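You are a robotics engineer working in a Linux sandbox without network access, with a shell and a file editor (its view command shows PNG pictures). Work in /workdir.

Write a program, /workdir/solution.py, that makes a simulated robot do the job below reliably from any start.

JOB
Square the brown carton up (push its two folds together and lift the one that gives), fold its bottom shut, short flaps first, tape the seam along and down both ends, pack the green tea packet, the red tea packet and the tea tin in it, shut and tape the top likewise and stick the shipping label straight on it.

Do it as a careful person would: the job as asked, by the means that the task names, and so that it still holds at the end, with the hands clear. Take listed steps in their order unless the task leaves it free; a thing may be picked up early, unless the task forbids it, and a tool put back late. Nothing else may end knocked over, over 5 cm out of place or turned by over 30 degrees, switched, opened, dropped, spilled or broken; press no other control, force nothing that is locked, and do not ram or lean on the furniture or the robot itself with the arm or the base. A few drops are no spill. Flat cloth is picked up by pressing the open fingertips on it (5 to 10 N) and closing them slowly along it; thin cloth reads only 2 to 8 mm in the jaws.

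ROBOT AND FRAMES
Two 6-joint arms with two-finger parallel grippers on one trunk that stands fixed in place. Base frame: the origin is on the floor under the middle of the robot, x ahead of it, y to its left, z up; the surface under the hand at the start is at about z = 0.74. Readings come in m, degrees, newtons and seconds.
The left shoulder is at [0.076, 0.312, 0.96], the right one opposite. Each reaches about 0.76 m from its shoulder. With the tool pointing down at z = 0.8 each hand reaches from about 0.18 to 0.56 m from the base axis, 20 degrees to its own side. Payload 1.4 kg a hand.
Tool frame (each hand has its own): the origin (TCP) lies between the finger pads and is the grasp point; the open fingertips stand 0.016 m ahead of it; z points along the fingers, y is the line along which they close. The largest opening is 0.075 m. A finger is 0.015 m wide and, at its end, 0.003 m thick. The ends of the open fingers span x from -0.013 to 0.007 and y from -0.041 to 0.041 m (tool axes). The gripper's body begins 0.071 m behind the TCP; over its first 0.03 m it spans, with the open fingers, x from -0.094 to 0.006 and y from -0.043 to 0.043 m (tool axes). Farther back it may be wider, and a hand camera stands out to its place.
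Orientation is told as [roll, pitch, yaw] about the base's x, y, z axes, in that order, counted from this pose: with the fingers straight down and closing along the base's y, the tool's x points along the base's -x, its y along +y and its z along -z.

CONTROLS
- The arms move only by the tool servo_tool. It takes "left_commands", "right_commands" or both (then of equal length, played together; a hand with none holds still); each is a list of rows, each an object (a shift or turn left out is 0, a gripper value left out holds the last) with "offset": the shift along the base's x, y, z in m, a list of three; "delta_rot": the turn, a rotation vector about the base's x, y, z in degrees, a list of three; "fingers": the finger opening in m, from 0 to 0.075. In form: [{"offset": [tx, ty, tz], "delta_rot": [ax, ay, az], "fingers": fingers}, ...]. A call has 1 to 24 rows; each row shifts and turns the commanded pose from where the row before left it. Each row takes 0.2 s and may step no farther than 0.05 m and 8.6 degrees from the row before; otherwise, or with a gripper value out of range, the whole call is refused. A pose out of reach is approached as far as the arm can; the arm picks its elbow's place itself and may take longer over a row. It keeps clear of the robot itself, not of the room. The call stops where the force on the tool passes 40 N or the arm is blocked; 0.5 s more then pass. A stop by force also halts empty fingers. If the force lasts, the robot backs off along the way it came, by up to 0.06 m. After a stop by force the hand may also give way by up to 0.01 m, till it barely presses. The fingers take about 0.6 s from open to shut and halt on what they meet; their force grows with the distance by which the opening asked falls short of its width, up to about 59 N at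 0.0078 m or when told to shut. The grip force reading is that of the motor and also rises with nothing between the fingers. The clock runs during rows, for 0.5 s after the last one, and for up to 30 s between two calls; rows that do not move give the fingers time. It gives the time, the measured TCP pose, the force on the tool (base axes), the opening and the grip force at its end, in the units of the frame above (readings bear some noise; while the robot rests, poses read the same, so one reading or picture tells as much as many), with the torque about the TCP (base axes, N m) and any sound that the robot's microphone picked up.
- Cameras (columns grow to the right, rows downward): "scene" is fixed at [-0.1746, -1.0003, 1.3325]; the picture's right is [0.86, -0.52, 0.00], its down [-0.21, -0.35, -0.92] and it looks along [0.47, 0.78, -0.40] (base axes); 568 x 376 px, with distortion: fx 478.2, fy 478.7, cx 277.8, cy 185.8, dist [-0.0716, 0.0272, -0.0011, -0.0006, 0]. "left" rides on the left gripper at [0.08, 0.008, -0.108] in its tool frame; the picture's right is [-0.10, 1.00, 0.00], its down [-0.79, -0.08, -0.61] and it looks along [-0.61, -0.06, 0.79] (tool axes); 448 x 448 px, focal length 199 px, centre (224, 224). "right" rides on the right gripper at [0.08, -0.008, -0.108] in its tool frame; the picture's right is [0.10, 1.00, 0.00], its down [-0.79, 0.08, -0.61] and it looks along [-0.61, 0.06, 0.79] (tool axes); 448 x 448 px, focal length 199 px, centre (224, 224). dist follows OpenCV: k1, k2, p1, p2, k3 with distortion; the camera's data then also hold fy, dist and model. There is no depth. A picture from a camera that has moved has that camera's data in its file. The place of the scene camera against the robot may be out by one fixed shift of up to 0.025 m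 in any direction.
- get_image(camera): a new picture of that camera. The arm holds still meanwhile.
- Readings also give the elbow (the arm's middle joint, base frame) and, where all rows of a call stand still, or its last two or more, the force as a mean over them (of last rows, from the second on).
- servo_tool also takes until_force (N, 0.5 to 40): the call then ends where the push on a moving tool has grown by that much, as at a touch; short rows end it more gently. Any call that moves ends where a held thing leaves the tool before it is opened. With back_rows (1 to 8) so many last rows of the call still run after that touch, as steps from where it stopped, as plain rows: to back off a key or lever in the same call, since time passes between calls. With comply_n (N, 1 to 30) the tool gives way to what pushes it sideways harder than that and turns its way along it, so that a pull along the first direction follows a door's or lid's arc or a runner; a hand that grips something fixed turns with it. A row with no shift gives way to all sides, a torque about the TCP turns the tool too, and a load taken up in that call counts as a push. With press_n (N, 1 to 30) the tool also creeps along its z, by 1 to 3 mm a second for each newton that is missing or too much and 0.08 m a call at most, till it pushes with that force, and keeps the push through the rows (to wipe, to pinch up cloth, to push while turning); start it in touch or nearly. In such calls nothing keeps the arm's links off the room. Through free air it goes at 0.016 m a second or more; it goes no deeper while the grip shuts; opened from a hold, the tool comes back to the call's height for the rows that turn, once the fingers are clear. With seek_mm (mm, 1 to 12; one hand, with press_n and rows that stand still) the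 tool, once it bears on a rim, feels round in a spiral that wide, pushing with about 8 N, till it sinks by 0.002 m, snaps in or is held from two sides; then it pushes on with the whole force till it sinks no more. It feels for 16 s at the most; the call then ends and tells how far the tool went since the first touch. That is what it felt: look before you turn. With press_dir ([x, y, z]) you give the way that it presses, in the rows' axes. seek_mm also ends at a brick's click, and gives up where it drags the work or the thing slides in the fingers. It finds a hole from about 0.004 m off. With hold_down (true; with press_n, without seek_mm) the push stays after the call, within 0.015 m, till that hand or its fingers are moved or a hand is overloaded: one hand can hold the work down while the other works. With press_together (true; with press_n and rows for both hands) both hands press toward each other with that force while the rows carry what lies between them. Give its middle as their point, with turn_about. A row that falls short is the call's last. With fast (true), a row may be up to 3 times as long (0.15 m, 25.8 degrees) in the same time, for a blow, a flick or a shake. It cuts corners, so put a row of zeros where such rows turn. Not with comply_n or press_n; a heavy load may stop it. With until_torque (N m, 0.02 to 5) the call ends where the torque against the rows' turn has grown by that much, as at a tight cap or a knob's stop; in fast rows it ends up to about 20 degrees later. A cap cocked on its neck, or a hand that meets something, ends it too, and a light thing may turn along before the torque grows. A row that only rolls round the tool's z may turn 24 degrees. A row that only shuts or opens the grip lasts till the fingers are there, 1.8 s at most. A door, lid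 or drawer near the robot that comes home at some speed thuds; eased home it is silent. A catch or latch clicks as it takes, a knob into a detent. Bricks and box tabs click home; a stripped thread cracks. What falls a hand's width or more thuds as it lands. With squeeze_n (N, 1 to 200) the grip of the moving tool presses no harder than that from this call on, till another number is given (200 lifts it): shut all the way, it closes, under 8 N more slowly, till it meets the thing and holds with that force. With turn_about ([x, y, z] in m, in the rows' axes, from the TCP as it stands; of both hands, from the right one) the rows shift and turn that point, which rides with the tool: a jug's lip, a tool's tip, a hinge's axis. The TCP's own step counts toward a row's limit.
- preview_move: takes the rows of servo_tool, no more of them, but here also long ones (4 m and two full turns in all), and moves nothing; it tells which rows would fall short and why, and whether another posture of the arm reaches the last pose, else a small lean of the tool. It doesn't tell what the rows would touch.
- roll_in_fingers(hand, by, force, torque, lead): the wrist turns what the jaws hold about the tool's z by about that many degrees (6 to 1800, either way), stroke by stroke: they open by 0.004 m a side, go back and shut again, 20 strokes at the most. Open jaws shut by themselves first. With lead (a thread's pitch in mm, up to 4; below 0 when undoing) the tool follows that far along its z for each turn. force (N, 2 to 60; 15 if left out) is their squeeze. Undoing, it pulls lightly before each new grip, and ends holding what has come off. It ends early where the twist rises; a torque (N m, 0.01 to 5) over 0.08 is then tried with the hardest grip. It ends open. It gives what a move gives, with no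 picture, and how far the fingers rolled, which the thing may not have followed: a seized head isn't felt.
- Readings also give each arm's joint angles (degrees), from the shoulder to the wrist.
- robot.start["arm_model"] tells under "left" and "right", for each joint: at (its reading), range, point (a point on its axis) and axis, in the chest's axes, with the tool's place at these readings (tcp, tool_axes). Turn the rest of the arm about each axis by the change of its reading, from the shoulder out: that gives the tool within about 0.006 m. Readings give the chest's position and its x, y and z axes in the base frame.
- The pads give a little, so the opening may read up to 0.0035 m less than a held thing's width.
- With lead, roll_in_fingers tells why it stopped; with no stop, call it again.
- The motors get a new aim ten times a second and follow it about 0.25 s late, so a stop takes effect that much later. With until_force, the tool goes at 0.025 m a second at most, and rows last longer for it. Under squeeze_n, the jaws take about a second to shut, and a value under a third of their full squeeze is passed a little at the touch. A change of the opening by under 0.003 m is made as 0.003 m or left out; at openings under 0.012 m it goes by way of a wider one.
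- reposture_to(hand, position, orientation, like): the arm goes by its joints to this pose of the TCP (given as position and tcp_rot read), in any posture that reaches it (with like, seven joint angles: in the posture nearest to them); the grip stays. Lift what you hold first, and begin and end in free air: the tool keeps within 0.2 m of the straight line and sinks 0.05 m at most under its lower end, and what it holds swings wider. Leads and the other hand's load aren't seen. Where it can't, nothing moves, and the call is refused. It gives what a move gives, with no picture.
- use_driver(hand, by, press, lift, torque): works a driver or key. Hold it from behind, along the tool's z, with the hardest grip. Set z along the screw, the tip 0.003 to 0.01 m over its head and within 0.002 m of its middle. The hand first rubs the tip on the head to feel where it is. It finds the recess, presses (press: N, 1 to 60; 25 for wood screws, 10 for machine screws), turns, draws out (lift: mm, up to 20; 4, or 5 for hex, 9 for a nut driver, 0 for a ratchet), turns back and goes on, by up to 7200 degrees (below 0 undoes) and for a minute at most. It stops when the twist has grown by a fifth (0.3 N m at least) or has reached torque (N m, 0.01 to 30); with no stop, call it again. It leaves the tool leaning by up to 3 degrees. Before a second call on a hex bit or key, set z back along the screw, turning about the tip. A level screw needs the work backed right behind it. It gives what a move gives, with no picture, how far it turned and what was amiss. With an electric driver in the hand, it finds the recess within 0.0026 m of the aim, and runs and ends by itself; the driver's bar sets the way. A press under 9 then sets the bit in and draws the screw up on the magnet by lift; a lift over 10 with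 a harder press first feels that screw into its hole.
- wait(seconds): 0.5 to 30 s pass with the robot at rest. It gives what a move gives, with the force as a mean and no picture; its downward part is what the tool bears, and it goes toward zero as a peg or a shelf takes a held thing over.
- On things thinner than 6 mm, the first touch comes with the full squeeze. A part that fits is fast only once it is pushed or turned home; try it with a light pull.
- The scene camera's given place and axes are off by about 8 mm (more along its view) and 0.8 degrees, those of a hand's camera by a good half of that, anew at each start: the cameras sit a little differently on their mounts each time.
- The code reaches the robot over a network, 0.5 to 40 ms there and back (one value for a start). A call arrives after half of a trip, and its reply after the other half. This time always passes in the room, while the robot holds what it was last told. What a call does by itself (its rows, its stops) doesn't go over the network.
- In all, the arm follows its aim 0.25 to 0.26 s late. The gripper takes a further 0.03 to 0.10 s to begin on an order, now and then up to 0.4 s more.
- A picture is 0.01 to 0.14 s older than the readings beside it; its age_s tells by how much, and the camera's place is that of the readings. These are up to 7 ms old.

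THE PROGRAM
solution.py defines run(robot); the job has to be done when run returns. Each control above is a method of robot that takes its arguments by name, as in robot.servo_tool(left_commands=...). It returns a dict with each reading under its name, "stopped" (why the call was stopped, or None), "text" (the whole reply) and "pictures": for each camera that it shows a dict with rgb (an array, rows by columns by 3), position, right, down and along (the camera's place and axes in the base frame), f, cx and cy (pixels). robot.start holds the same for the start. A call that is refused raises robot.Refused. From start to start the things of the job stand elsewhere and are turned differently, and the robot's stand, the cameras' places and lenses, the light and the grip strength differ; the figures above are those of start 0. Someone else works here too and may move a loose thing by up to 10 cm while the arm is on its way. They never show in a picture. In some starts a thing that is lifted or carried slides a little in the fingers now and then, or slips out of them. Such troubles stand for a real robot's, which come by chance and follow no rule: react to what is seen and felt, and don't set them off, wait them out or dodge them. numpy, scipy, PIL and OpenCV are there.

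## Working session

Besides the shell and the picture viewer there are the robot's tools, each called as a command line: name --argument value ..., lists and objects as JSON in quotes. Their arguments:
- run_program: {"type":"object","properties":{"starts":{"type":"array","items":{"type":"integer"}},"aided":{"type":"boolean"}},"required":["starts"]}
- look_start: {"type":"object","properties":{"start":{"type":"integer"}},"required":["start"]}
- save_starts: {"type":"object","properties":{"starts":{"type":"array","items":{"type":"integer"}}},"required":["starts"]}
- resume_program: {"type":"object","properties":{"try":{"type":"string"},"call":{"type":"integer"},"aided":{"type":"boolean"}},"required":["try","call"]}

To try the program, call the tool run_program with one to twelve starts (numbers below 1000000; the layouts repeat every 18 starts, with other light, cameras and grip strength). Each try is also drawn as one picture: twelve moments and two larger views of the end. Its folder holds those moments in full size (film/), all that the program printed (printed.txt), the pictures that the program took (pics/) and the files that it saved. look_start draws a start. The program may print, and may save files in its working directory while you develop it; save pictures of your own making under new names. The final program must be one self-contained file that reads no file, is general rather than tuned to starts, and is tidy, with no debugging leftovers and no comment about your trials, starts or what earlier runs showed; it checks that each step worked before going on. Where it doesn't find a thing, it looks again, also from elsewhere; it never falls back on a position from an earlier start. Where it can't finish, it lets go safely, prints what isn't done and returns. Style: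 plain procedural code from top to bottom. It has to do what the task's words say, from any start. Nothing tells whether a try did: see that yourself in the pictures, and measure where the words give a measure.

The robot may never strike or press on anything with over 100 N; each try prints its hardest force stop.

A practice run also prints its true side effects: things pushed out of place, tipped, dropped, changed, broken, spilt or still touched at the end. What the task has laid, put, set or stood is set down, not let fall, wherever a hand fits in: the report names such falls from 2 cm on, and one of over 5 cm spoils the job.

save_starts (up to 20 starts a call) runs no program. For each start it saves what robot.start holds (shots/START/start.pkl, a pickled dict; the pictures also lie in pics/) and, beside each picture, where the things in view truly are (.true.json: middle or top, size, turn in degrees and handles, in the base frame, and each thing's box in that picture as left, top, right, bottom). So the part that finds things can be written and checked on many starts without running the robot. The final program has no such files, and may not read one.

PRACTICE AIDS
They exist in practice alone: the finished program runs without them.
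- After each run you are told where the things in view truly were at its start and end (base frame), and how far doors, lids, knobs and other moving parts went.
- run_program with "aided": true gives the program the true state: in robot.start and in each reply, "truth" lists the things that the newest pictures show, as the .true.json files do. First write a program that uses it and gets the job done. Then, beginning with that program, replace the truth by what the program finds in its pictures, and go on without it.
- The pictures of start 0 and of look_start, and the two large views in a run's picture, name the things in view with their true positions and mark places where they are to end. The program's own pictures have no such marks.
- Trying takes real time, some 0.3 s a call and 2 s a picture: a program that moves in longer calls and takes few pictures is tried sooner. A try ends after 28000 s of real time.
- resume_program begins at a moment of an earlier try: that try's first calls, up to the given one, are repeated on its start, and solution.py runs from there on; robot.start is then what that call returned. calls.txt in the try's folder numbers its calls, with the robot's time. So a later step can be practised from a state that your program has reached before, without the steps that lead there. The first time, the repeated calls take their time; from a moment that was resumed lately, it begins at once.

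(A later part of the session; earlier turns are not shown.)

```bash
cd /workdir; cat src/5_survey.py src/8b_pack.py
```

```text
# ---------------------------------------------------------------- the first look round

def begin(robot):
    S.robot, S.reply, S.heard, S.mount, S.taped = robot, robot.start, "", {}, False
    S.slots = [(end, far) for end in (-1, 1) for far in (True, False)]  # the free places in the carton
    S.calibration, S.things, S.carried, S.taken_from, S.gun_shift = np.zeros(40), {}, {}, {}, np.zeros(6)
    S.far, S.unknown = 0.56, [box((0.17, -2, 0), (2, 2, TABLE + 0.13))]
    S.tool = {hand: (FINGERTIP, EYE) for hand in SIDES}
    S.load = {hand: np.zeros((0, 4)) for hand in SIDES}
    S.opening, S.push = dict.fromkeys(SIDES, OPEN), dict.fromkeys(SIDES, 0 * Z)
    S.sent, S.joints, S.bias, S.trend, S.aim = {}, {}, {}, {}, {}
    for hand in SIDES:
        resume_from_reading(hand)
        make_view(hand, robot.start["pictures"][hand])


# For each hand: the y of the spot to look at, and the joint angles to look from.
TOUR = {"right": [(-0.55, (-35, -15, 95, 65, 90, 0)), (-0.5, (5, 0, 90, 70, 60, 60)), (-0.3, (-20, -10, 100, 60, 110, -50)),
                  (-0.2, (30, 10, 80, 70, 70, 90)), (-0.1, (15, -15, 100, 55, 100, 0)), (-0.1, (40, 15, 85, 65, 80, -80))],
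        "left": [(0.1, (0, -10, 95, 65, 70, 0)), (0.0, (-35, 10, 85, 65, 100, 80)), (0.0, (-15, 15, 80, 70, 70, -70)),
                 (-0.15, (-60, 0, 95, 55, 115, -20)), (-0.2, (-45, 25, 70, 60, 90, 40))]}


def tour():
    views = [snap(camera) for camera in ("scene", *SIDES)]
    for hand, stops in TOUR.items():
        park(OTHER[hand])
        for y, near in stops:
            views.append(glance(hand, np.array([0.44, y, TABLE]), 0.42, np.array(near)))
            if len(views) == 4:
                views.append(snap("scene"))
    park("left")
    return views + [snap("scene")]


def doubt_of(name, place, twist):
    """How far off a thing that stands on the table may be."""
    doubt = np.zeros(len(S.things[name]))
    doubt[[0, 1, YAW]] = place, place, twist * (name != "tea tin")
    return doubt


def discover(name, views):
    """Looks for a thing where it was found before and all over the table. Gives how well the pictures bear it out."""
    tried = [(search(views, name, 0.012, 6), S.things[name])] if name in S.things else []
    if name == "carton":
        S.things[name] = np.r_[0.47, -0.2, TABLE + 0.006, 90, 0, 90, 2, np.zeros(8)]
    else:
        S.things[name] = np.array([0.47, -0.2, GUN_HEIGHT if name == "tape gun" else BOARD_TOP, 0, 0, 0])
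    search(views, name, np.array([0.3, 0.55]), {"carton": 45, "tea tin": 0, "tape gun": 180, "feeder": 180}.get(name, 90))
    score, S.things[name] = max(tried + [(search(views, name, 0.012, 6), S.things[name])], key=lambda pair: pair[0])
    return score / len(views)


def recognise(views):
    """Finds the things in the pictures and calibrates the arms and the cameras by them."""
    S.calibration, S.information, S.things = np.zeros(40), np.diag(CALIBRATION_DOUBT ** -2), {}
    for view in views:
        place_camera(view)
    for hand in SIDES:
        calibrate_mount(hand, [view for view in views if view.camera == hand])
    unlearned = S.calibration.copy(), S.information.copy()
    scores = {name: discover(name, [view for view in views if view.camera == "scene"]) for name in ("carton", "feeder") + ITEMS}
    S.things = {name: S.things[name] for name in scores if scores[name] >= min(0.8, max(scores.values()) - 0.15)}
    for slack in (0.015, 0.004, 0):
        for view in views:
            align(view, slack)
        S.calibration, S.information = unlearned
        found, _ = fit(views, {name: doubt_of(name, 0.05, 10) for name in S.things}, (6, 5, 4, 3, 3, 2), learn=True)
        if not slack:
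            return found
        for view in views:
            view.error = np.zeros(6)
            place_camera(view)
        for name in ("carton", "feeder", "tape gun") + ITEMS:
            discover(name, views)
        for board, name, offset in (("tea board", "feeder", [-0.07, 0, 0]), ("gun board", "tape gun", [-0.14, 0.048, 0])):
            state = S.things[name]
            S.things[board] = np.r_[(state[:3] + axes_of(state) @ offset)[:2], TABLE, state[3:]]
            search(views, board, 0.045, 12)


def lay_out():
    """Notes the free stretch of the table between the two boards, and the place to work at."""
    tea, gun = corners(solids_of("tea board")), corners(solids_of("gun board"))
    S.near, S.far = min(tea[:, 0].min(), gun[:, 0].min()), max(tea[:, 0].max(), gun[:, 0].max()) + 0.015
    S.right_end, S.left_end = gun[:, 1].max(), tea[:, 1].min()
    S.unknown = [box((S.near - 0.02, tea[:, 1].max() + 0.045, 0), (2, 2, TABLE + 0.065))]
    S.spot = np.array([max(min(0.42, S.far - 0.2), S.near + 0.075), S.left_end - 0.145, 0])
    S.taping_spot = np.minimum(S.spot, [1, max(-0.235, S.right_end + 0.17), 0])
    S.packing_spot = np.minimum(S.spot, [1, max(-0.285 + 0.65 * (S.spot[0] - 0.42), S.left_end - 0.25), 0])


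def survey():
    found = recognise(tour())
    if min(found.values()) < 0.37:
        S.calibration, S.things = np.zeros(40), {}
        raise Trouble(f"the {min(found, key=found.get)} was not found")
    lay_out()


# ---------------------------------------------------------------- looking again

def best_state(views, name, states, parts):
    """The state at which the pictures bear these parts of a thing out best."""
    others, scores = all_solids([name]) + ROBOT_BODY, []
    for state in states:
        solids = solids_of(name, state)
        blockers = others + [solid for k, solid in enumerate(solids) if k not in parts]
        scores.append(sum(evidence(view, features(view, [solids[k] for k in parts], blockers), state[:3], np.zeros((1, 6)), 3)[0]
                          for view in views))
    return states[int(np.argmax(scores))].copy()


def locate(views, name):
    """Finds a thing where it was thought to be, or farther off if it fits clearly better there."""
    before = S.things[name].copy()
    search(views, name, 0.13, 45 * (name != "tea tin"))
    far_score, far_state = search(views, name, 0.01, 4 * (name != "tea tin")), S.things[name]
    S.things[name] = before
    if search(views, name, 0.015, 5 * (name != "tea tin")) < far_score - 0.15:
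        S.things[name] = far_state


def likeliest(views, name, guesses, reach):
    """The states that the pictures bear out best within a reach of some guesses, the best one first."""
    tried = []
    for guess in guesses:
        S.things[name] = guess.copy()
        tried.append((search(views, name, np.array(reach), 15 * (name != "tea tin")), S.things[name]))
    tried.sort(key=lambda pair: -pair[0])
    return [state for score, state in tried[:4] if score > tried[0][0] - 0.25]


def refine(views, name, state, flaps, far=True):
    """Fits a thing to the pictures, the carton with some of its flaps.

    Gives the share of its edges that was found, the doubt that is left, and its state."""
    doubt, S.things[name] = doubt_of(name, 0.01, 3), state.copy()
    if far:
        locate(views, name)
    for flap in flaps:
        states = np.repeat([S.things[name]], 30, 0)
        states[:, flap] = np.linspace(-45, 100, 30)
        S.things[name] = best_state(views, name, states, [3 * ((flap - BOTTOM[0]) % 4) + 1 + (flap >= TOP[0])])
        doubt[flap] = 5
    doubt[2] = 0.002
    if name == "carton":
        doubt[WALLS] = 5
    found, unsure = fit(views, landmarks() | {name: doubt})
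    if name == "carton":
        S.things[name] = resting(name, S.things[name])
    return found[name], unsure[name][:2].max(), S.things[name].copy()


def skewed(walls, share=0):
    """The carton's state at another angle of its walls. Its long walls take a share of the change."""
    state = S.things["carton"].copy()
    state[YAW] += share * (walls - state[WALLS]) * np.cos(np.radians(state[ROLL]))
    state[WALLS] = walls
    return resting("carton", state)


def measure(views, name, guesses, flaps):
    """Finds the state of a thing at which most of its edges are seen. Tells how unsure its place stays."""
    before = S.things[name].copy()
    fits = [refine(views, name, likeliest(views, name, guesses, (0.05, 0.09))[0] if guesses else before, flaps)]
    if np.linalg.norm(S.things[name][:2] - before[:2]) > 0.04 or (guesses and fits[0][0] < 0.42):
        # A thing that is half hidden may seem to fit elsewhere, or in another shape.
        fits += [refine(views, name, state, flaps, False) for state in likeliest(views, name, guesses or [before], (0.012, 0.035))]
    found, unsure, state = max(fits, key=lambda result: result[0])
    S.things[name] = state.copy()
    if name == "carton" and found < 0.42 and state[WALLS] > 45 and state[BOTTOM[0]] < 75:
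        # Without tape the carton is easily skewed.
        guesses = [state] + [skewed(walls, 0.6) for walls in range(35, 105, 7)]
        fits.append(refine(views, name, likeliest(views, name, guesses, (0.05, 0.09))[0], flaps))
    found, unsure, S.things[name] = max(fits, key=lambda result: result[0])
    return unsure if found > 0.3 else np.inf


def landmarks():
    return {name: doubt_of(name, 0.0007, 0.3) for name in S.things if name not in S.carried.values()}


def measure_grip(views, hand):
    """Fits a carried thing to the pictures, and notes how it lies in the fingers."""
    name = S.carried[hand]
    state, (_, tcp, tool) = S.things[name], arm(hand, read_joints(hand))
    shown = [(view, features(view, solids_of(name), all_solids([name]))) for view in views]
    spread = np.array([0.005, 0.002, 0.005, 2, 6, 2]) * np.kron(np.eye(2), tool)

    def score(moves, blur):
        unlikely = (np.linalg.solve(spread, moves.T) ** 2).sum(0)
        return sum(evidence(view, feature, tcp, moves, blur) for view, feature in shown) - 0.01 * unlikely

    slip = anneal(score, np.random.default_rng(0).normal(size=(1500, 6)) @ spread.T, np.array([0.001] * 3 + [0.5] * 3))[0]
    S.things[name] = state_of(tcp + slip[:3] + turn(slip[3:]) @ (state[:3] - tcp), turn(slip[3:]) @ axes_of(state))
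    found, _ = fit(views, landmarks() | {name: np.array([0.004] * 3 + [1.5] * 3)})
    if found[name] > 0.3:
        use(hand, (S.things[name][:3] - tcp) @ tool, tool.T @ axes_of(S.things[name]))
    S.things[name] = state_of(*where(hand))


def look(name, guesses=(), flaps=(), within=0.002):
    """Finds a thing again, if need be from elsewhere. Tells whether it and the hands stayed put."""
    before, points = S.things[name].copy(), corners(solids_of(name))
    wait(0.5)
    S.views = [snap(camera) for camera in ("scene", *SIDES) if camera == "scene" or camera in S.carried or in_field(camera, points)]
    if measure(S.views, name, guesses, flaps) < within:
        for hand in S.carried:
            if S.carried[hand] == "tape gun":
                measure_grip(S.views, hand)
        return np.linalg.norm(S.things[name][:2] - before[:2]) < 0.015 and abs(S.things[name][YAW] - before[YAW]) < 8
    for hand in sorted(set(SIDES) - set(S.carried), key=lambda hand: np.linalg.norm(FEET[hand] - before[:3])):
        S.things[name] = before.copy()
        S.views.append(glance(hand, points.mean(0), 0.35))
        if measure(S.views, name, guesses, flaps) < 1.5 * within:
            return False
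    S.things[name] = before
    raise Trouble(f"the {name} was not found")


def approach(plan, leeway, name="carton", tools=None, within=0.002):
    """Takes the hands to the first moment of a plan, and plans anew by a last look from there."""
    for attempt in range(4):
        moments = plan()
        turn_hands(moments, leeway, tools, [name] if name in GRIPPED else [])
        travel(moments[0])
        if look(name, within=within * (1 + attempt)):
            return plan()
    raise Trouble(f"the {name} does not stay where it is")


# ---------------------------------------------------------------- packing

PACKING_YAW = 100


def in_carton(name):
    centre, along, across = carton_axes()
    offset = S.things[name][:3] - centre
    return abs(offset @ along) < LENGTH / 2 and abs(offset @ across) < WIDTH / 2


def margin(name, state, others):
    """How far a thing in this state would be from the others."""
    points = outline(solids_of(name, state))[0]
    return clearance(np.c_[points, np.zeros(len(points))], [s for other in others if other != name for s in solids_of(other)]).min()


def fit_anywhere(views, name, place):
    """Fits a tea thing to the pictures, wherever round a place one of them shows it. Gives what `refine` gives."""
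    guesses = []
    for view in views:
        S.things[name] = state = np.r_[place[:2], BOARD_TOP, 0, 0, 0]
        search([view], name, 0.22, 90 * (name != "tea tin"))
        if margin(name, state, ["tea board"]) > 0.002 and not in_carton(name):
            state[2] = TABLE
        guesses += [state + yaw * np.eye(6)[YAW] for yaw in range(0, 180, 180 if name == "tea tin" else 30)]
    fits = [refine(views, name, state, (), False) for state in likeliest(views, name, guesses, (0.025, 0.025))]
    del S.things[name]
    return max(fits, key=lambda result: result[0])


def find_again(name):
    """Looks round for a tea thing that may have fallen or tipped over. Gives its name as it now lies."""
    item, last, views = name.removeprefix("tipped "), S.things[name], []
    for place in (last[:3], S.things["carton"][:3]):
        for hand in SIDES:
            park(OTHER[hand])
            views.append(glance(hand, place, 0.33))
        views.append(snap("scene"))
        del S.things[name]
        fits = {shape: fit_anywhere(views, shape, place) for shape in (item, "tipped " + item)}
        shape = max(fits, key=lambda shape: fits[shape][0])
        found, unsure, state = fits[shape]
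        if found > 0.4 and unsure < 0.008:
            S.things[shape] = state
            return shape
        S.things[name] = last
    raise Trouble(f"the {item} was not found")


def packing_tool(name):
    """The slanted grip with which the hand and its camera fit between the carton's ends."""
    return gripping(np.array([0, 0, 0.026] if "tin" in name else [0.017, 0, 0.02]), pointing(35, 0, 0))


def clear_of_label(name, state):
    """The shift that takes a thing out from under the label's free end, if it lies there."""
    under = margin(name, state + 0.04 * np.eye(6)[2], ["feeder"]) < 0.012
    return np.r_[-0.05 * under * axes_of(S.things["feeder"])[:, 0], 0, 0, 0]


def best_turn(hand, name, state, tool):
    """The cost of taking a thing in this state, and by which of its turns that look alike."""
    def cost(state):
        moments = [{hand: over(state, 0, 0.07)}, {hand: over(state + clear_of_label(name, state), 0.1)}]
        return adapt(moments, {hand: []}, {hand: tool}, [name])[0]

    return min((cost(state + yaw * np.eye(6)[YAW]), yaw) for yaw in range(0, 360, 20 if name == "tea tin" else 180))


def pick_up(hand, name, tool, leeway, goals=()):
    aside = clear_of_label(name, S.things[name])
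    take(hand, name, tool, leeway, 20, best_turn(hand, name, S.things[name], tool)[1], goals, aside)
    move(*[{hand: shifted(hand, aside[:3] + rise * Z)} for rise in (0.04, 0.08)], step=0.012)


def set_within_reach(name):
    """The left hand sets a thing down beside the carton, where the right one can take it."""
    tools = [gripping(np.array([0, 0, 0.011 + tilt / 5500 + 0.008 * ("tipped" in name)]), pointing(tilt, 0, 0)) for tilt in (28, 40, 48, 16, 4)]
    tool = S.tool["left"] if S.carried else min(tools, key=lambda tool: max(best_turn("left", name, S.things[name], tool)[0], 4))
    spots = [np.r_[x, S.left_end - y, TABLE, 0, 0, yaw] for x in np.arange(S.near + 0.035, S.far - 0.08, 0.02)
             for y in (0.01, 0.03, 0.045, 0.06, 0.08) for yaw in ((0,) if name == "tea tin" else (-25, -10))]
    spots = [spot for spot in spots if margin(name, spot, S.things) > 0.007]
    if not spots:
        raise Trouble(f"there is no room for the {name}")
    spot = min(spots, key=lambda spot: best_turn("left", name, spot, tool)[0] + best_turn("right", name, spot, packing_tool(name))[0]
               - 50 * min(margin(name, spot, S.things), 0.03))
    spot[YAW] += best_turn("left", name, spot, tool)[1]
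    if not S.carried:
        pick_up("left", name, tool, [12 * Y], [spot])
    set_down("left", spot)
    park("left")


def slot(name, end, far):
    """The state of a thing in one end of the carton: at its far side, leaning off that, or upright before that place."""
    centre, along, across = carton_axes()
    side, lean = (0.042, 19) if far else (-0.02, 0)
    place = centre + end * (0.069 if "tin" in name else 0.0535) * along + side * across - (SHORT_HINGE - CARD / 2) * Z
    return np.r_[place, -end * lean, 0, heading(end * along)]


def lowering(name, end, far):
    state = slot(name, end, far)
    above, inside, down = (over(state, rise) for rise in (0.205, 0.11, 0.002 + 0.00045 * abs(state[ROLL])))
    return [dict(right=aim) for aim in (above._replace(axes=turn(-10 * Y) @ above.axes), inside, down)]


def put_in(name):
    """Takes a thing and sets it down in a free slot, first in those at the far side."""
    if "right" not in S.carried:
        if S.carried or best_turn("right", name, S.things[name], packing_tool(name))[0] > 12:
            set_within_reach(name)
        pick_up("right", name, packing_tool(name), [])
    end, far = sorted(S.slots, key=lambda place: adapt(lowering(name, *place), {"right": []})[0] - 60 * place[1])[S.attempt // 2]
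    above, inside, down = approach(lambda: lowering(name, end, far), {"right": []})
    move(above)
    settle("right")
    creep("right", inside["right"])
    creep("right", down["right"], 0.015, 0.012)
    let_go("right", S.opening["right"] + 0.008, slot(name, end, far))
    S.bias["right"] *= 0.5
    move(inside, above, step=0.015)


def pack(item):
    name = item if item in S.things else "tipped " + item
    if not S.carried:
        bring(S.packing_spot, PACKING_YAW)
        if S.attempt:
            name = find_again(name)
        else:
            look(name, within=0.008)
    if S.carried or not in_carton(name):
        put_in(name)
        look(name, within=0.005)
    if not in_carton(name):
        raise Trouble(f"the {item} is not in the carton")
    S.slots.remove(min(S.slots, key=lambda place: np.linalg.norm(slot(name, *place)[:2] - S.things[name][:2])))
    del S.things[name]


# ---------------------------------------------------------------- labelling

DABS = ((0.043, 0.024), (0.043, -0.024), (0, -0.024), (0, 0.024), (-0.043, 0.024), (-0.043, -0.024))


def peeling(back, rise, opening=None):
    """The label is so far back from and above its place on the feeder."""
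    state = S.things["feeder"]
    return {S.holder: Aim(state[:3] + axes_of(state) @ [-back, 0, 0.073 + rise], axes_of(state), 0 * Z, opening)}


def label_place():
    centre, along, across = carton_axes()
    return np.r_[centre + 0.03 * across + (LONG_HINGE + CARD) * Z, 0, 0, heading(-SIDES[S.holder] * along)]


def laying(ahead, rise):
    """The label's held end is so far ahead of and above its place on the carton. Held from the side, it hangs askew."""
    aim = over(label_place(), rise)
    return {S.holder: aim._replace(point=aim.point + aim.axes @ [ahead, -0.25 * rise * (S.holder == "right"), 0])}


def dabbing(hand, x, y, rise, press=0):
    """A hand's shut fingertips are over this point of the label."""
    state, (tilt, twist) = label_place(), (30, 73) if hand == "right" else (45, 175)
    axes = pointing(tilt, S.things["carton"][YAW] - twist, 0)
    return {hand: Aim(state[:3] + axes_of(state) @ [x, y, rise], axes, -press * Z, 0)}


def fetch_label():
    """Takes the label by its free end: from the front, or from the side where the feeder faces away."""
    def plan():
        return [peeling(0.06, 0.03, 0.03), peeling(0.04, 0, 0.03), peeling(0, 0, 0.03), peeling(0.08, 0.04, 0), peeling(0.11, 0.12)]

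    look("feeder", within=0.008)
    facing = abs(wrap(S.things["feeder"][YAW])) < 90
    S.holder, tip, toward = ("left", np.array([-0.043, 0, 0]), 0) if facing else ("right", np.array([-0.05, 0.019, 0]), -100)
    moments, leeway = plan() + [laying(0.018, 0.11), laying(0, 0.015)], {S.holder: [4 * X] if facing else [3 * Z]}
    _, tools = min((adapt(moments, leeway, {S.holder: gripping(tip, pointing(66, toward, roll))}) for roll in (90, -90)), key=lambda pair: pair[0])
    _, before, at, *away = approach(plan, {S.holder: []}, "feeder", tools)
    move(before)
    settle(S.holder)
    creep(S.holder, at[S.holder])
    S.things["label"] = state_of(*at[S.holder][:2])
    hold(S.holder, "label", 200, 0.7)
    move(away[0], step=0.004)
    move(away[1], step=0.01)


def label_on_feeder():
    label = solids_of("feeder")[1]
    view = glance("left", label.centre, 0.25)
    points = label.centre + 0.5 * rim(label.half, False)[:, :3] @ label.axes.T
    return pixel(colour_map(view, "white"), project(view, points)).mean() > 0.4


def lay_label():
    """Lays the label's free end down, and presses it with the other hand while the holding one lets go."""
    other = OTHER[S.holder]
    approach(lambda: [laying(0.018, 0.11) | dabbing(other, 0.1, 0, 0.1), laying(0, 0.015) | dabbing(other, 0.02, 0, 0)],
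             {S.holder: [], other: ANY_WAY})
    move(laying(0.018, 0.085), step=0.01)
    settle(S.holder)
    move(*[laying(*stage) for stage in ((0.018, 0.065), (0.015, 0.05), (0.008, 0.035), (0.003, 0.022), (0, 0.014))], step=0.005)
    move(dabbing(other, 0.025, 0, 0.025))
    settle(other)
    move(dabbing(other, 0.02, 0, 0, 8), step=0.006)
    let_go(S.holder, 0.012, label_place())
    move(laying(-0.048, 0.024), step=0.004)
    move(laying(-0.1, 0.08), step=0.01)
    park(S.holder)
    move(dabbing(other, 0.02, 0, 0.015), step=0.008)


def dab_label():
    """The right hand dabs the label on, from its free end to the one that was held."""
    turn_hands([dabbing("right", x, y, 0) for x, y in DABS], {"right": ANY_WAY})
    if S.holder == "right":
        move(dict(left=shifted("left", 0.04 * Z)), step=0.012)
        park("left")
        travel(dabbing("right", 0.02, 0, 0.05))
        settle("right")
    for x, y in DABS:
        move(dabbing("right", x, y, 0.012))
        move(*[dabbing("right", x, y, *stage) for stage in ((0, 6), (0, 6), (0.012, 0))], step=0.006)
    withdraw(["right"], 0.1)


def stick_label():
    if not S.carried and (not S.attempt or label_on_feeder()):
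        S.things.pop("label", None)
        fetch_label()
    if S.carried:
        lay_label()
        dab_label()
    if "label" not in S.things:
        raise Trouble("the label was not found")
    look("label")
    miss = S.things["label"] - label_place()
    if np.linalg.norm(miss[:3]) > 0.025 or abs(wrap(miss[YAW], 180)) > 6:
        raise Trouble("the label is not straight on the carton")
```

```bash
cd /workdir; cat src/7_fold.py; cat dev/dry.py; cat dev/d2.py
```

```text
# ---------------------------------------------------------------- turning and folding the carton

def pinching(state, hold, gap, push, lean, rise=0):
    """The shut fingertips of both hands are at the same point of the two short walls."""
    axes, moment = axes_of(state), dict(carton=state)
    for hand, side in SIDES.items():
        point = state[:3] + axes @ (hold + side * np.array([LENGTH / 2 + CARD / 2 + gap, -0.003, 0])) + rise * Z
        moment[hand] = Aim(point, turn(lean * axes[:, 0]) @ pointing(90, state[YAW] - 90 - side * 35, 0), -side * push * axes[:, 0], 0)
    return moment


def carrying(goal, hold, push):
    """The moments of taking the carton to a new state.

    Held off its middle, it swings most of a quarter turn; rolling the hands to and fro then leaves it level."""
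    start = S.things["carton"].copy()
    goal = np.r_[goal[:WALLS], start[WALLS:]]
    shares = np.linspace(0, 1, 7)[1:]
    states = [resting("carton", start + share * (goal - start)) for share in shares]
    first, last = (state[:3] + axes_of(state) @ hold for state in (start, goal))
    swings = goal[ROLL] != start[ROLL]
    top = np.r_[last[:2], max(state[2] + (axes_of(state) @ hold)[2] for state in states) + (0.015 if swings else 0.003)]
    moments = [pinching(start, hold, 0.05, 0, 45, 0.1)] + [pinching(start, hold, *touch, 35) for touch in ((0.018, 0), (0, 0.5), (0, push))]
    for share, state in zip(shares, states):
        state[:3] = first + share * (top - first) - axes_of(state) @ hold
        moments.append(pinching(state, hold, 0, push, 35))
    moments += [pinching(states[-1], hold, 0, push, lean) for lean in (80, 60, 65) if swings]
    lean = 65 if swings else 35
    return moments + [pinching(goal, hold, 0, push, lean, 0.005 * swings), pinching(goal, hold, 0.025, 0, lean, 0.005 * swings),
                      pinching(goal, hold, 0.055, 0, 45, 0.08)]


def carry(goal, hold, push):
    leeway = ANY_WAY if goal[ROLL] == S.things["carton"][ROLL] else [15 * X, 15 * Y, 10 * Z]
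    _, beside, touch, pinch, *way, down, loose, away = approach(lambda: carrying(goal, hold, push), dict.fromkeys(SIDES, leeway))
    move(beside)
    settle(*SIDES)
    for moments in filter(None, ([touch], [pinch], way[:2], way[2:4], way[4:6], way[6:7], way[7:])):
        move(*moments, step=0.008)
        along = axes_of(S.things["carton"])[:, 0]
        if sum(side * (S.aim[hand].point - where(hand)[0]) @ along for hand, side in SIDES.items()) > 0.012:
            raise Trouble("the carton slipped from between the hands")
        trim(SIDES, 0.6, along)
    move(down, step=0.006)
    move(loose, step=0.008)
    move(away)


def turn_over(roll, place, yaw):
    """Tumbles the carton away from the robot, quarter by quarter, till it has this roll."""
    for _ in range(6):
        state = S.things["carton"]
        latest = np.ceil(state[ROLL] / 90) * 90
        look("carton", [placed(state, state[YAW], angle) for angle in (latest, latest - 90)])
        state, across = S.things["carton"], carton_axes()[2]
        if state[ROLL] == roll:
            return bring(place, yaw)
        if state[ROLL] == 90 and state[WALLS] < 72:
            square_up()
            continue
        hold = -0.035 * across if state[ROLL] % 180 else -0.05 * across - 0.011 * Z
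        carry(placed(place, yaw, state[ROLL] + 90), hold @ axes_of(state), 5)
    raise Trouble("the carton does not turn over")


def astride(state, rise, opening=None):
    """Each hand's fingers reach down on both sides of a short bottom flap."""
    moment = dict(carton=state)
    for hand, flap in zip(SIDES, solids_of("carton", state)[7::3]):
        moment[hand] = Aim(flap.centre + (0.02 + rise) * Z, pointing(45, heading(flap.axes[:, 0]), 0), 0 * Z, opening)
    return moment


def straighten():
    """Takes the skewed standing carton by two flaps and bends it the other way, so that it springs back to square."""
    def plan():
        state, walls = S.things["carton"].copy(), S.things["carton"][WALLS]
        bent = [skewed(angle, 0.5) for angle in np.linspace(walls, walls + (90 - walls) / SET, 5)[1:]]
        return ([astride(state, rise, 0.04) for rise in (0.075, 0.04, 0)] + [astride(state, 0, 0) for state in bent]
                + [astride(skewed(90, 0.5), 0), astride(skewed(90, 0.5), 0.07, 0.03)])

    _, near, down, *bending, square, away = approach(plan, dict.fromkeys(SIDES, [8 * Y]))
    move(near)
    settle(*SIDES)
    move(down, step=0.01)
    play({hand: [S.joints[hand]] * 6 for hand in SIDES}, dict.fromkeys(SIDES, [0] * 6))
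    for moment in bending + bending[-1:] * 2:
        move(moment, step=0.008)
        trim(SIDES, 0.6)
    wait(15)
    S.bias = {hand: 0.3 * bias for hand, bias in S.bias.items()}
    move(square, step=0.008)
    play({hand: [S.joints[hand]] * 4 for hand in SIDES}, dict.fromkeys(SIDES, [0.03] * 4))
    move(away, step=0.015)


def bring(place, yaw):
    """Shifts the standing carton to a place and a turn, unless it is there."""
    for _ in range(6):
        look("carton")
        state = S.things["carton"]
        if abs(state[WALLS] - 90) > 6 and state[BOTTOM[:2]].max() < 15:
            straighten()
        elif np.any(np.abs(state[[0, 1, YAW]] - [*place[:2], yaw]) > [0.018, 0.018, 6]):
            carry(placed(place, yaw), 0.02 * Z @ axes_of(state), 4 if state[ROLL] == 180 else 6)
        else:
            return
    raise Trouble("the carton does not go to its place")


def upper_flaps():
    """The near and the far long flap, then the short ones."""
    return BOTTOM if S.things["carton"][ROLL] == 180 else TOP[[1, 0, 2, 3]]


def with_flaps(flaps, angle):
    state = S.things["carton"].copy()
    state[flaps] = angle
    return state


def fold(plan, leeway, bearing=None):
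    """Folds flaps by a plan, holds them at the deepest and lets them rise again.

    Gives False, with the hands clear, where a flap did not follow."""
    _, beside, *moments = approach(plan, leeway)
    deepest = np.argmax([moment["carton"][upper_flaps()].sum() for moment in moments])
    move(beside)
    settle(*SIDES)
    for moment in moments[:deepest + 1] + [moments[deepest]] * 2:
        move(moment, step=0.012)
        if any(lag(hand) > (0.022 if moment[hand].force.any() else 0.035) for hand in SIDES):
            back_off()
            return False
        for hand in SIDES:
            trim([hand], 0.6, bearing if moment[hand].force.any() else None)
    wait(15)
    S.bias = {hand: 0.5 * bias for hand, bias in S.bias.items()}
    move(*moments[deepest + 1:], step=0.012)
    return True


def check_flaps(folded, flaps, expected, least):
    look("carton", [with_flaps(flaps, expected * folded)], flaps)
    if not folded or S.things["carton"][flaps].min() < least:
        raise Trouble("a flap stands up again")


def on_short_flaps(angle, reach, gap=0, push=0):
    """Each hand's shut fingertips are on one of the upper short flaps."""
    centre, along, _ = carton_axes()
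    moment = dict(carton=with_flaps(upper_flaps()[2:], angle))
    for hand, side in SIDES.items():
        out, normal = side * along, swing(side * along, Z, angle)
        point = centre + SHORT_HINGE * Z + LENGTH / 2 * out + reach * swing(Z, -out, angle) + (0.0045 + gap) * normal
        moment[hand] = Aim(point, turn(-20 * along) @ pointing(32, heading(-out), -side * 10), -push * normal, 0)
    return moment


def fold_short_flaps():
    """Folds the short flaps on into the carton, so that they spring back to nearly level."""
    def plan():
        stages = ([(0, 0.075, 0.05), (0, 0.058, 0.015)] + [(angle, 0.056, 0, min(1 + angle / 12, 4.5)) for angle in range(0, 129, 16)]
                  + [(110, 0.05, 0, 2), (90, 0.05), (70, 0.05), (60, 0.05, 0.02), (0, 0.11, 0.02)])
        return [on_short_flaps(*stage) for stage in stages]

    if S.attempt:
        bring(S.spot, 90)
    check_flaps(fold(plan, dict.fromkeys(SIDES, [15 * X, 6 * Y, 30 * Z])), upper_flaps()[2:], 80, 65)


def spanning(ahead, rise, push=0):
    """Each finger of the open right hand is on a short flap, or both are on the near long flap."""
    centre, along, across = carton_axes()
    return Aim(centre + ahead * across + (SHORT_HINGE + rise) * Z, leaning(along, 0, 18, 0), -push * Z, OPEN)


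def on_edge(hand, angle, rise=0, back=0):
    """The side of the shut fingers bears down on a long flap's edge, so that the carton keeps its stand.

    Drawn back, their tips are on the flap's face, out of the other flap's way."""
    (centre, along, across), side = carton_axes(), SIDES[hand]
    edge = centre + LONG_HINGE * Z + side * (0.078 * along - (WIDTH + CARD) / 2 * across) + (FLAP - back) * swing(Z, side * across, angle)
    force = np.interp(angle, [0, 15, 35], [1, 2, 0]) * side * across - (np.interp(angle, [25, 66], [9, 5.5]) + 70 * back) * Z
    axes = pointing(76 + 4 * side, heading(across) - 40 * side, 0)
    beyond = np.interp(angle, [20, 60], [0.021 - 0.005 * side, 0.016]) * (back == 0)
    return Aim(edge + rise * Z + axes @ [-0.008, 0, beyond], axes, force * (rise == 0), 0)


def fold_long_flaps():
    """Folds the near long flap while the right hand keeps the short ones down, which would block it; then the far one.

    In between, the right hand holds the near flap while the left one steps back from its edge."""
    def moment(near, far, short, left, right):
        return dict(left=left, right=right, carton=with_flaps(upper_flaps(), [near, far, short, short]))

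    def angles(first):
        return np.linspace(first, 91, int(91 - first) // 10 + 2)

    def plan():
        near, far = S.things["carton"][upper_flaps()[:2]]
        ahead, holding, stepped_back = 0.022 * (far < 15), spanning(-0.022, 0.008, 8), on_edge("left", 91, 0, 0.02)
        above = spanning(ahead, 0.12)
        down = spanning(ahead, -0.005, 3) if far < 15 else above
        crossing = (spanning(ahead, 0.025 if far < 15 else 0.1), spanning(-0.022, 0.025), spanning(-0.022, 0.009), holding)
        change = ([(on_edge("left", 91), right) for right in crossing]
                  + [(left, holding) for left in (on_edge("left", 91, 0.017), on_edge("left", 91, 0.017, 0.02), stepped_back)]
                  + [(stepped_back, right) for right in (spanning(-0.022, 0.12), on_edge("right", far, 0.04), on_edge("right", far, 0.005))])
        return ([moment(near, far, 80, on_edge("left", near, 0.04), above),
                 moment(near, far, 80, on_edge("left", near, 0.012), spanning(ahead, 0.035) if far < 15 else above),
                 moment(near, far, 90, on_edge("left", near, 0.003), down)]
                + [moment(angle, far, 90, on_edge("left", angle), down) for angle in angles(near)]
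                + [moment(91, far, 90, *hands) for hands in change]
                + [moment(91, angle, 90, stepped_back, on_edge("right", angle)) for angle in angles(far)]
                + [moment(angle, angle, 88, on_edge("left", angle, rise, 0.02), on_edge("right", angle, rise))
                   for angle, rise in ((70, 0.003), (53, 0.008), (53, 0.05))])

    if S.attempt:
        look("carton", flaps=upper_flaps()[:2])
        bring(S.spot, 90)
    check_flaps(fold(plan, dict.fromkeys(SIDES, [12 * X, 3 * Y]), Z), upper_flaps()[:2], 53, 45)
    S.things["carton"][upper_flaps()[2:]] = 88


"""dry run: dry.py first last layouts..."""
import sys,time,copy,traceback; sys.path.insert(0,'/workdir/dev')
from fake import *
L=pickle.load(open('/workdir/dev/layouts_old.pkl','rb'))
OUT=[]; VERB=[0]
def setup(st):
    vars(S).clear(); r=Fake(st); begin(r); D=copy.deepcopy(L[st])
    for k in('things','calibration','information'): setattr(S,k,D[k])
    g=S.things['tape gun']; g[:3]+=axes_of(g)@[0.228,-0.036,0]; g[2]=GUN_HEIGHT; lay_out(); S.attempt=0
    for h in SIDES:
        q=np.array([SIDES[h]*15,-25,105,60,90,0.]); r.P[h]=list(arm(h,q,NOMINAL)[1:])
    S.reply=r.rep()
    for h in SIDES: resume_from_reading(h)
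    return r
def who(): return '/'.join(f.name for f in traceback.extract_stack() if f.filename.endswith('main.py') and f.name not in('play','move','approach','follow','travel','do','turn_hands'))
def look2(name,guesses=(),flaps=(),within=0):
    S.views=[]
    if len(guesses)==1: S.things[name]=guesses[0].copy()
    return True
M.look=look2
_hold=M.hold
def hold2(hand,name,*a):
    S.robot.w[hand]=GRIPPED[name]; return _hold(hand,name,*a)
M.hold=hold2
M.loaded=lambda h,j,f:j
_adapt=M.adapt
def adapt2(*a,**k):
    r=_adapt(*a,**k)
    if who().split('/')[-1]!='adapt' and (r[0]>3 or VERB[0]): OUT.append('%s:c%.0f'%(who().split('/')[-1],r[0]))
    return r
M.adapt=adapt2
_play=M.play
def play2(paths,openings,**o):
    for h,p in paths.items():
        p=np.array(p); b=arm_balls(h,p); sp=np.minimum(p-LOWEST,HIGHEST-p).min()
        n=HAND_BALLS
        gap=clearance(np.concatenate([b[:,TIP_BALLS:n],b[:,-LINK_BALLS:]],1),room(['carton'])).min()
        ob=arm_balls(OTHER[h],np.array(paths.get(OTHER[h],[read_joints(OTHER[h])])))
        g2=arms_gap(b,ob).min()
        if (sp<1 or gap<0.001 or g2<0.001) and not (OUT and OUT[-1].startswith('%s:%s['%(who().split('/')[-1],h[0]))): OUT.append('%s:%s[sp%.0f room%.0f arm%.0f]'%(who().split('/')[-1],h[0],sp,gap*1000,g2*1000))
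    return _play(paths,openings,**o)
M.play=play2
_sw=M.set_within_reach
def sw2(name):
    _sw(name); OUT.append('RELAY%s'%(S.things[name][[0,1,5]]*[1000,1000,1]).round())
M.set_within_reach=sw2
def dry(st,fn):
    r=setup(st); OUT.clear(); t=time.time()
    try: fn()
    except Trouble as e: OUT.append('TROUBLE %s @%s'%(e,'/'.join(f'{f.name}:{f.lineno}' for f in traceback.extract_tb(e.__traceback__)[1:])))
    print(st,'spot',(S.spot[:2]*1000).round(),'%.0fs sim %.0fs'%(time.time()-t,r.t),' '.join(OUT),flush=True)
def explain(moments,tools):
    out=[]
    for k,m in enumerate(moments):
        cs=solids_of('carton',m.get('carton')); balls={}
        for h in SIDES:
            if h in m and h in tools:
                p,f=tools[h]; ax=m[h].axes@f.T; j,sp=solve(h,m[h].point-ax@p,ax)
                op=[mm[h].opening for mm in moments[:k+1] if h in mm and mm[h].opening is not None]
                b=balls[h]=arm_balls(h,j,op[-1] if op else None); n=HAND_BALLS; o=[]
                if sp<5: o.append('sp%.0f(j%d)'%(sp,np.argmin(np.minimum(j-LOWEST,HIGHEST-j))))
                names={**{n_:solids_of(n_) for n_ in S.things if n_!='carton' and n_ not in S.carried.values()},'carton':cs,'room':room(list(S.things))}
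                for nm,so in names.items():
                    g=clearance(b[TIP_BALLS:n],so); g2=clearance(b[-LINK_BALLS:],so).min()-0.01
                    if g.min()<0.004: o.append('%s%.0f(b%d)'%(nm[:6],g.min()*1000,g.argmin()+TIP_BALLS))
                    if g2<0.004: o.append('arm-%s%.0f'%(nm[:6],g2*1000))
                if len(balls)==2 and arms_gap(*balls.values())<0.003: o.append("hands%.0f"%(1000*arms_gap(*balls.values())))
                if o: out.append('%d%s:%s'%(k,h[0],','.join(o)))
    return ' '.join(out)
def adapt3(moments,*a,**k):
    r=_adapt(moments,*a,**k)
    if (r[0]>3 or VERB[0]) and 'turn_hands' in [f.name for f in traceback.extract_stack()]: OUT.append('%s:c%.0f{%s}'%(who().split('/')[-1],r[0],explain(moments,r[1]) if r[0]>6 else ''))
    return r
M.adapt=adapt3
_rt=M.roll_tape
def rt2(way,b):
    _rt(way,b); S.heard='snap' if way[0] in CUTTING else 'rip'; return S.heard
M.roll_tape=rt2
import sys; sys.path.insert(0,'/workdir/dev')
from dry import *
import os
A,B=map(int,os.environ.get('K','1,99').split(','))
def f():
    if A>2: S.things['carton'][WALLS]=90; S.things['carton']=placed(S.spot if A<8 else S.packing_spot,90 if A<8 else 100,90 if A==3 else 180 if A<8 else 360)
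    if A>4: S.things['carton'][BOTTOM[2:]]=88
    if A>5: S.things['carton'][BOTTOM[:2]]=53 if A==6 else 90
    if A==7: S.things['carton'][YAW]=122
    if A>10:
        for n in ITEMS: S.things[n][:2]=S.spot[:2]
    if A>11: S.things['carton'][TOP[2:]]=88
    if A>12: S.things['carton'][TOP[:2]]=53 if A==13 else 90
    if A>13: S.things["carton"][YAW]=122; S.things["carton"][:2]=S.taping_spot[:2]
    if os.environ.get('RETRY'): S.things['carton'][BOTTOM[:2]]=53,35
    S.things['carton']=resting('carton',S.things['carton'])
    for k,(n,s) in enumerate(STEPS):
        if A<=k<=B: OUT.append('#%d'%k); s()
for st in map(int,sys.argv[1:]): dry(st,f)
```

```bash
cd /workdir; cat runs/081_start140/printed.txt | head -20; grep -n "robot's body\|Could not" runs/081_start140/log.txt | cut -c1-260 | head; cat dev/wrapper.py | head -120
```

```text
Could not turn the carton upright: the arm was stopped: a row fell short.
Could not turn the carton upright: the arm was stopped: a row fell short.
Could not turn the carton upright: the arm was stopped: a row fell short.
460:[402 669s] ##   SHORT left hand : row 1 (row 1: the arm would meet the robot's body; short by 0.004 m and 0.0 degrees)
462:[403 670s] ##   SHORT left hand : row 1 (row 1: the arm would meet the robot's body; short by 0.023 m and 2.0 degrees)
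464:[404 670s] ##   SHORT left hand : row 1 (row 1: the arm would meet the robot's body; short by 0.044 m and 4.0 degrees)
466:[405 671s] ##   SHORT left hand : row 1 (row 1: the arm would meet the robot's body; short by 0.033 m and 3.0 degrees)
468:[406 672s] ##   SHORT left hand : row 1 (row 1: the arm would meet the robot's body; short by 0.035 m and 3.0 degrees)
470:[406 672s] ## PRINT Could not turn the carton upright: the arm was stopped: a row fell short.
484:[418 687s] ##   SHORT left hand : row 2 (row 2: the arm would meet the robot's body; short by 0.012 m and 1.0 degrees)
486:[419 688s] ##   SHORT left hand : row 1 (row 1: the arm would meet the robot's body; short by 0.034 m and 3.0 degrees)
488:[420 688s] ##   SHORT left hand : row 1 (row 1: the arm would meet the robot's body; short by 0.028 m and 3.0 degrees)
490:[421 689s] ##   SHORT left hand : row 1 (row 1: the arm would meet the robot's body; short by 0.028 m and 3.0 degrees)
import sys; sys.path.insert(0,'/workdir/dev')
import spy
def run(robot): spy.go(robot)
```

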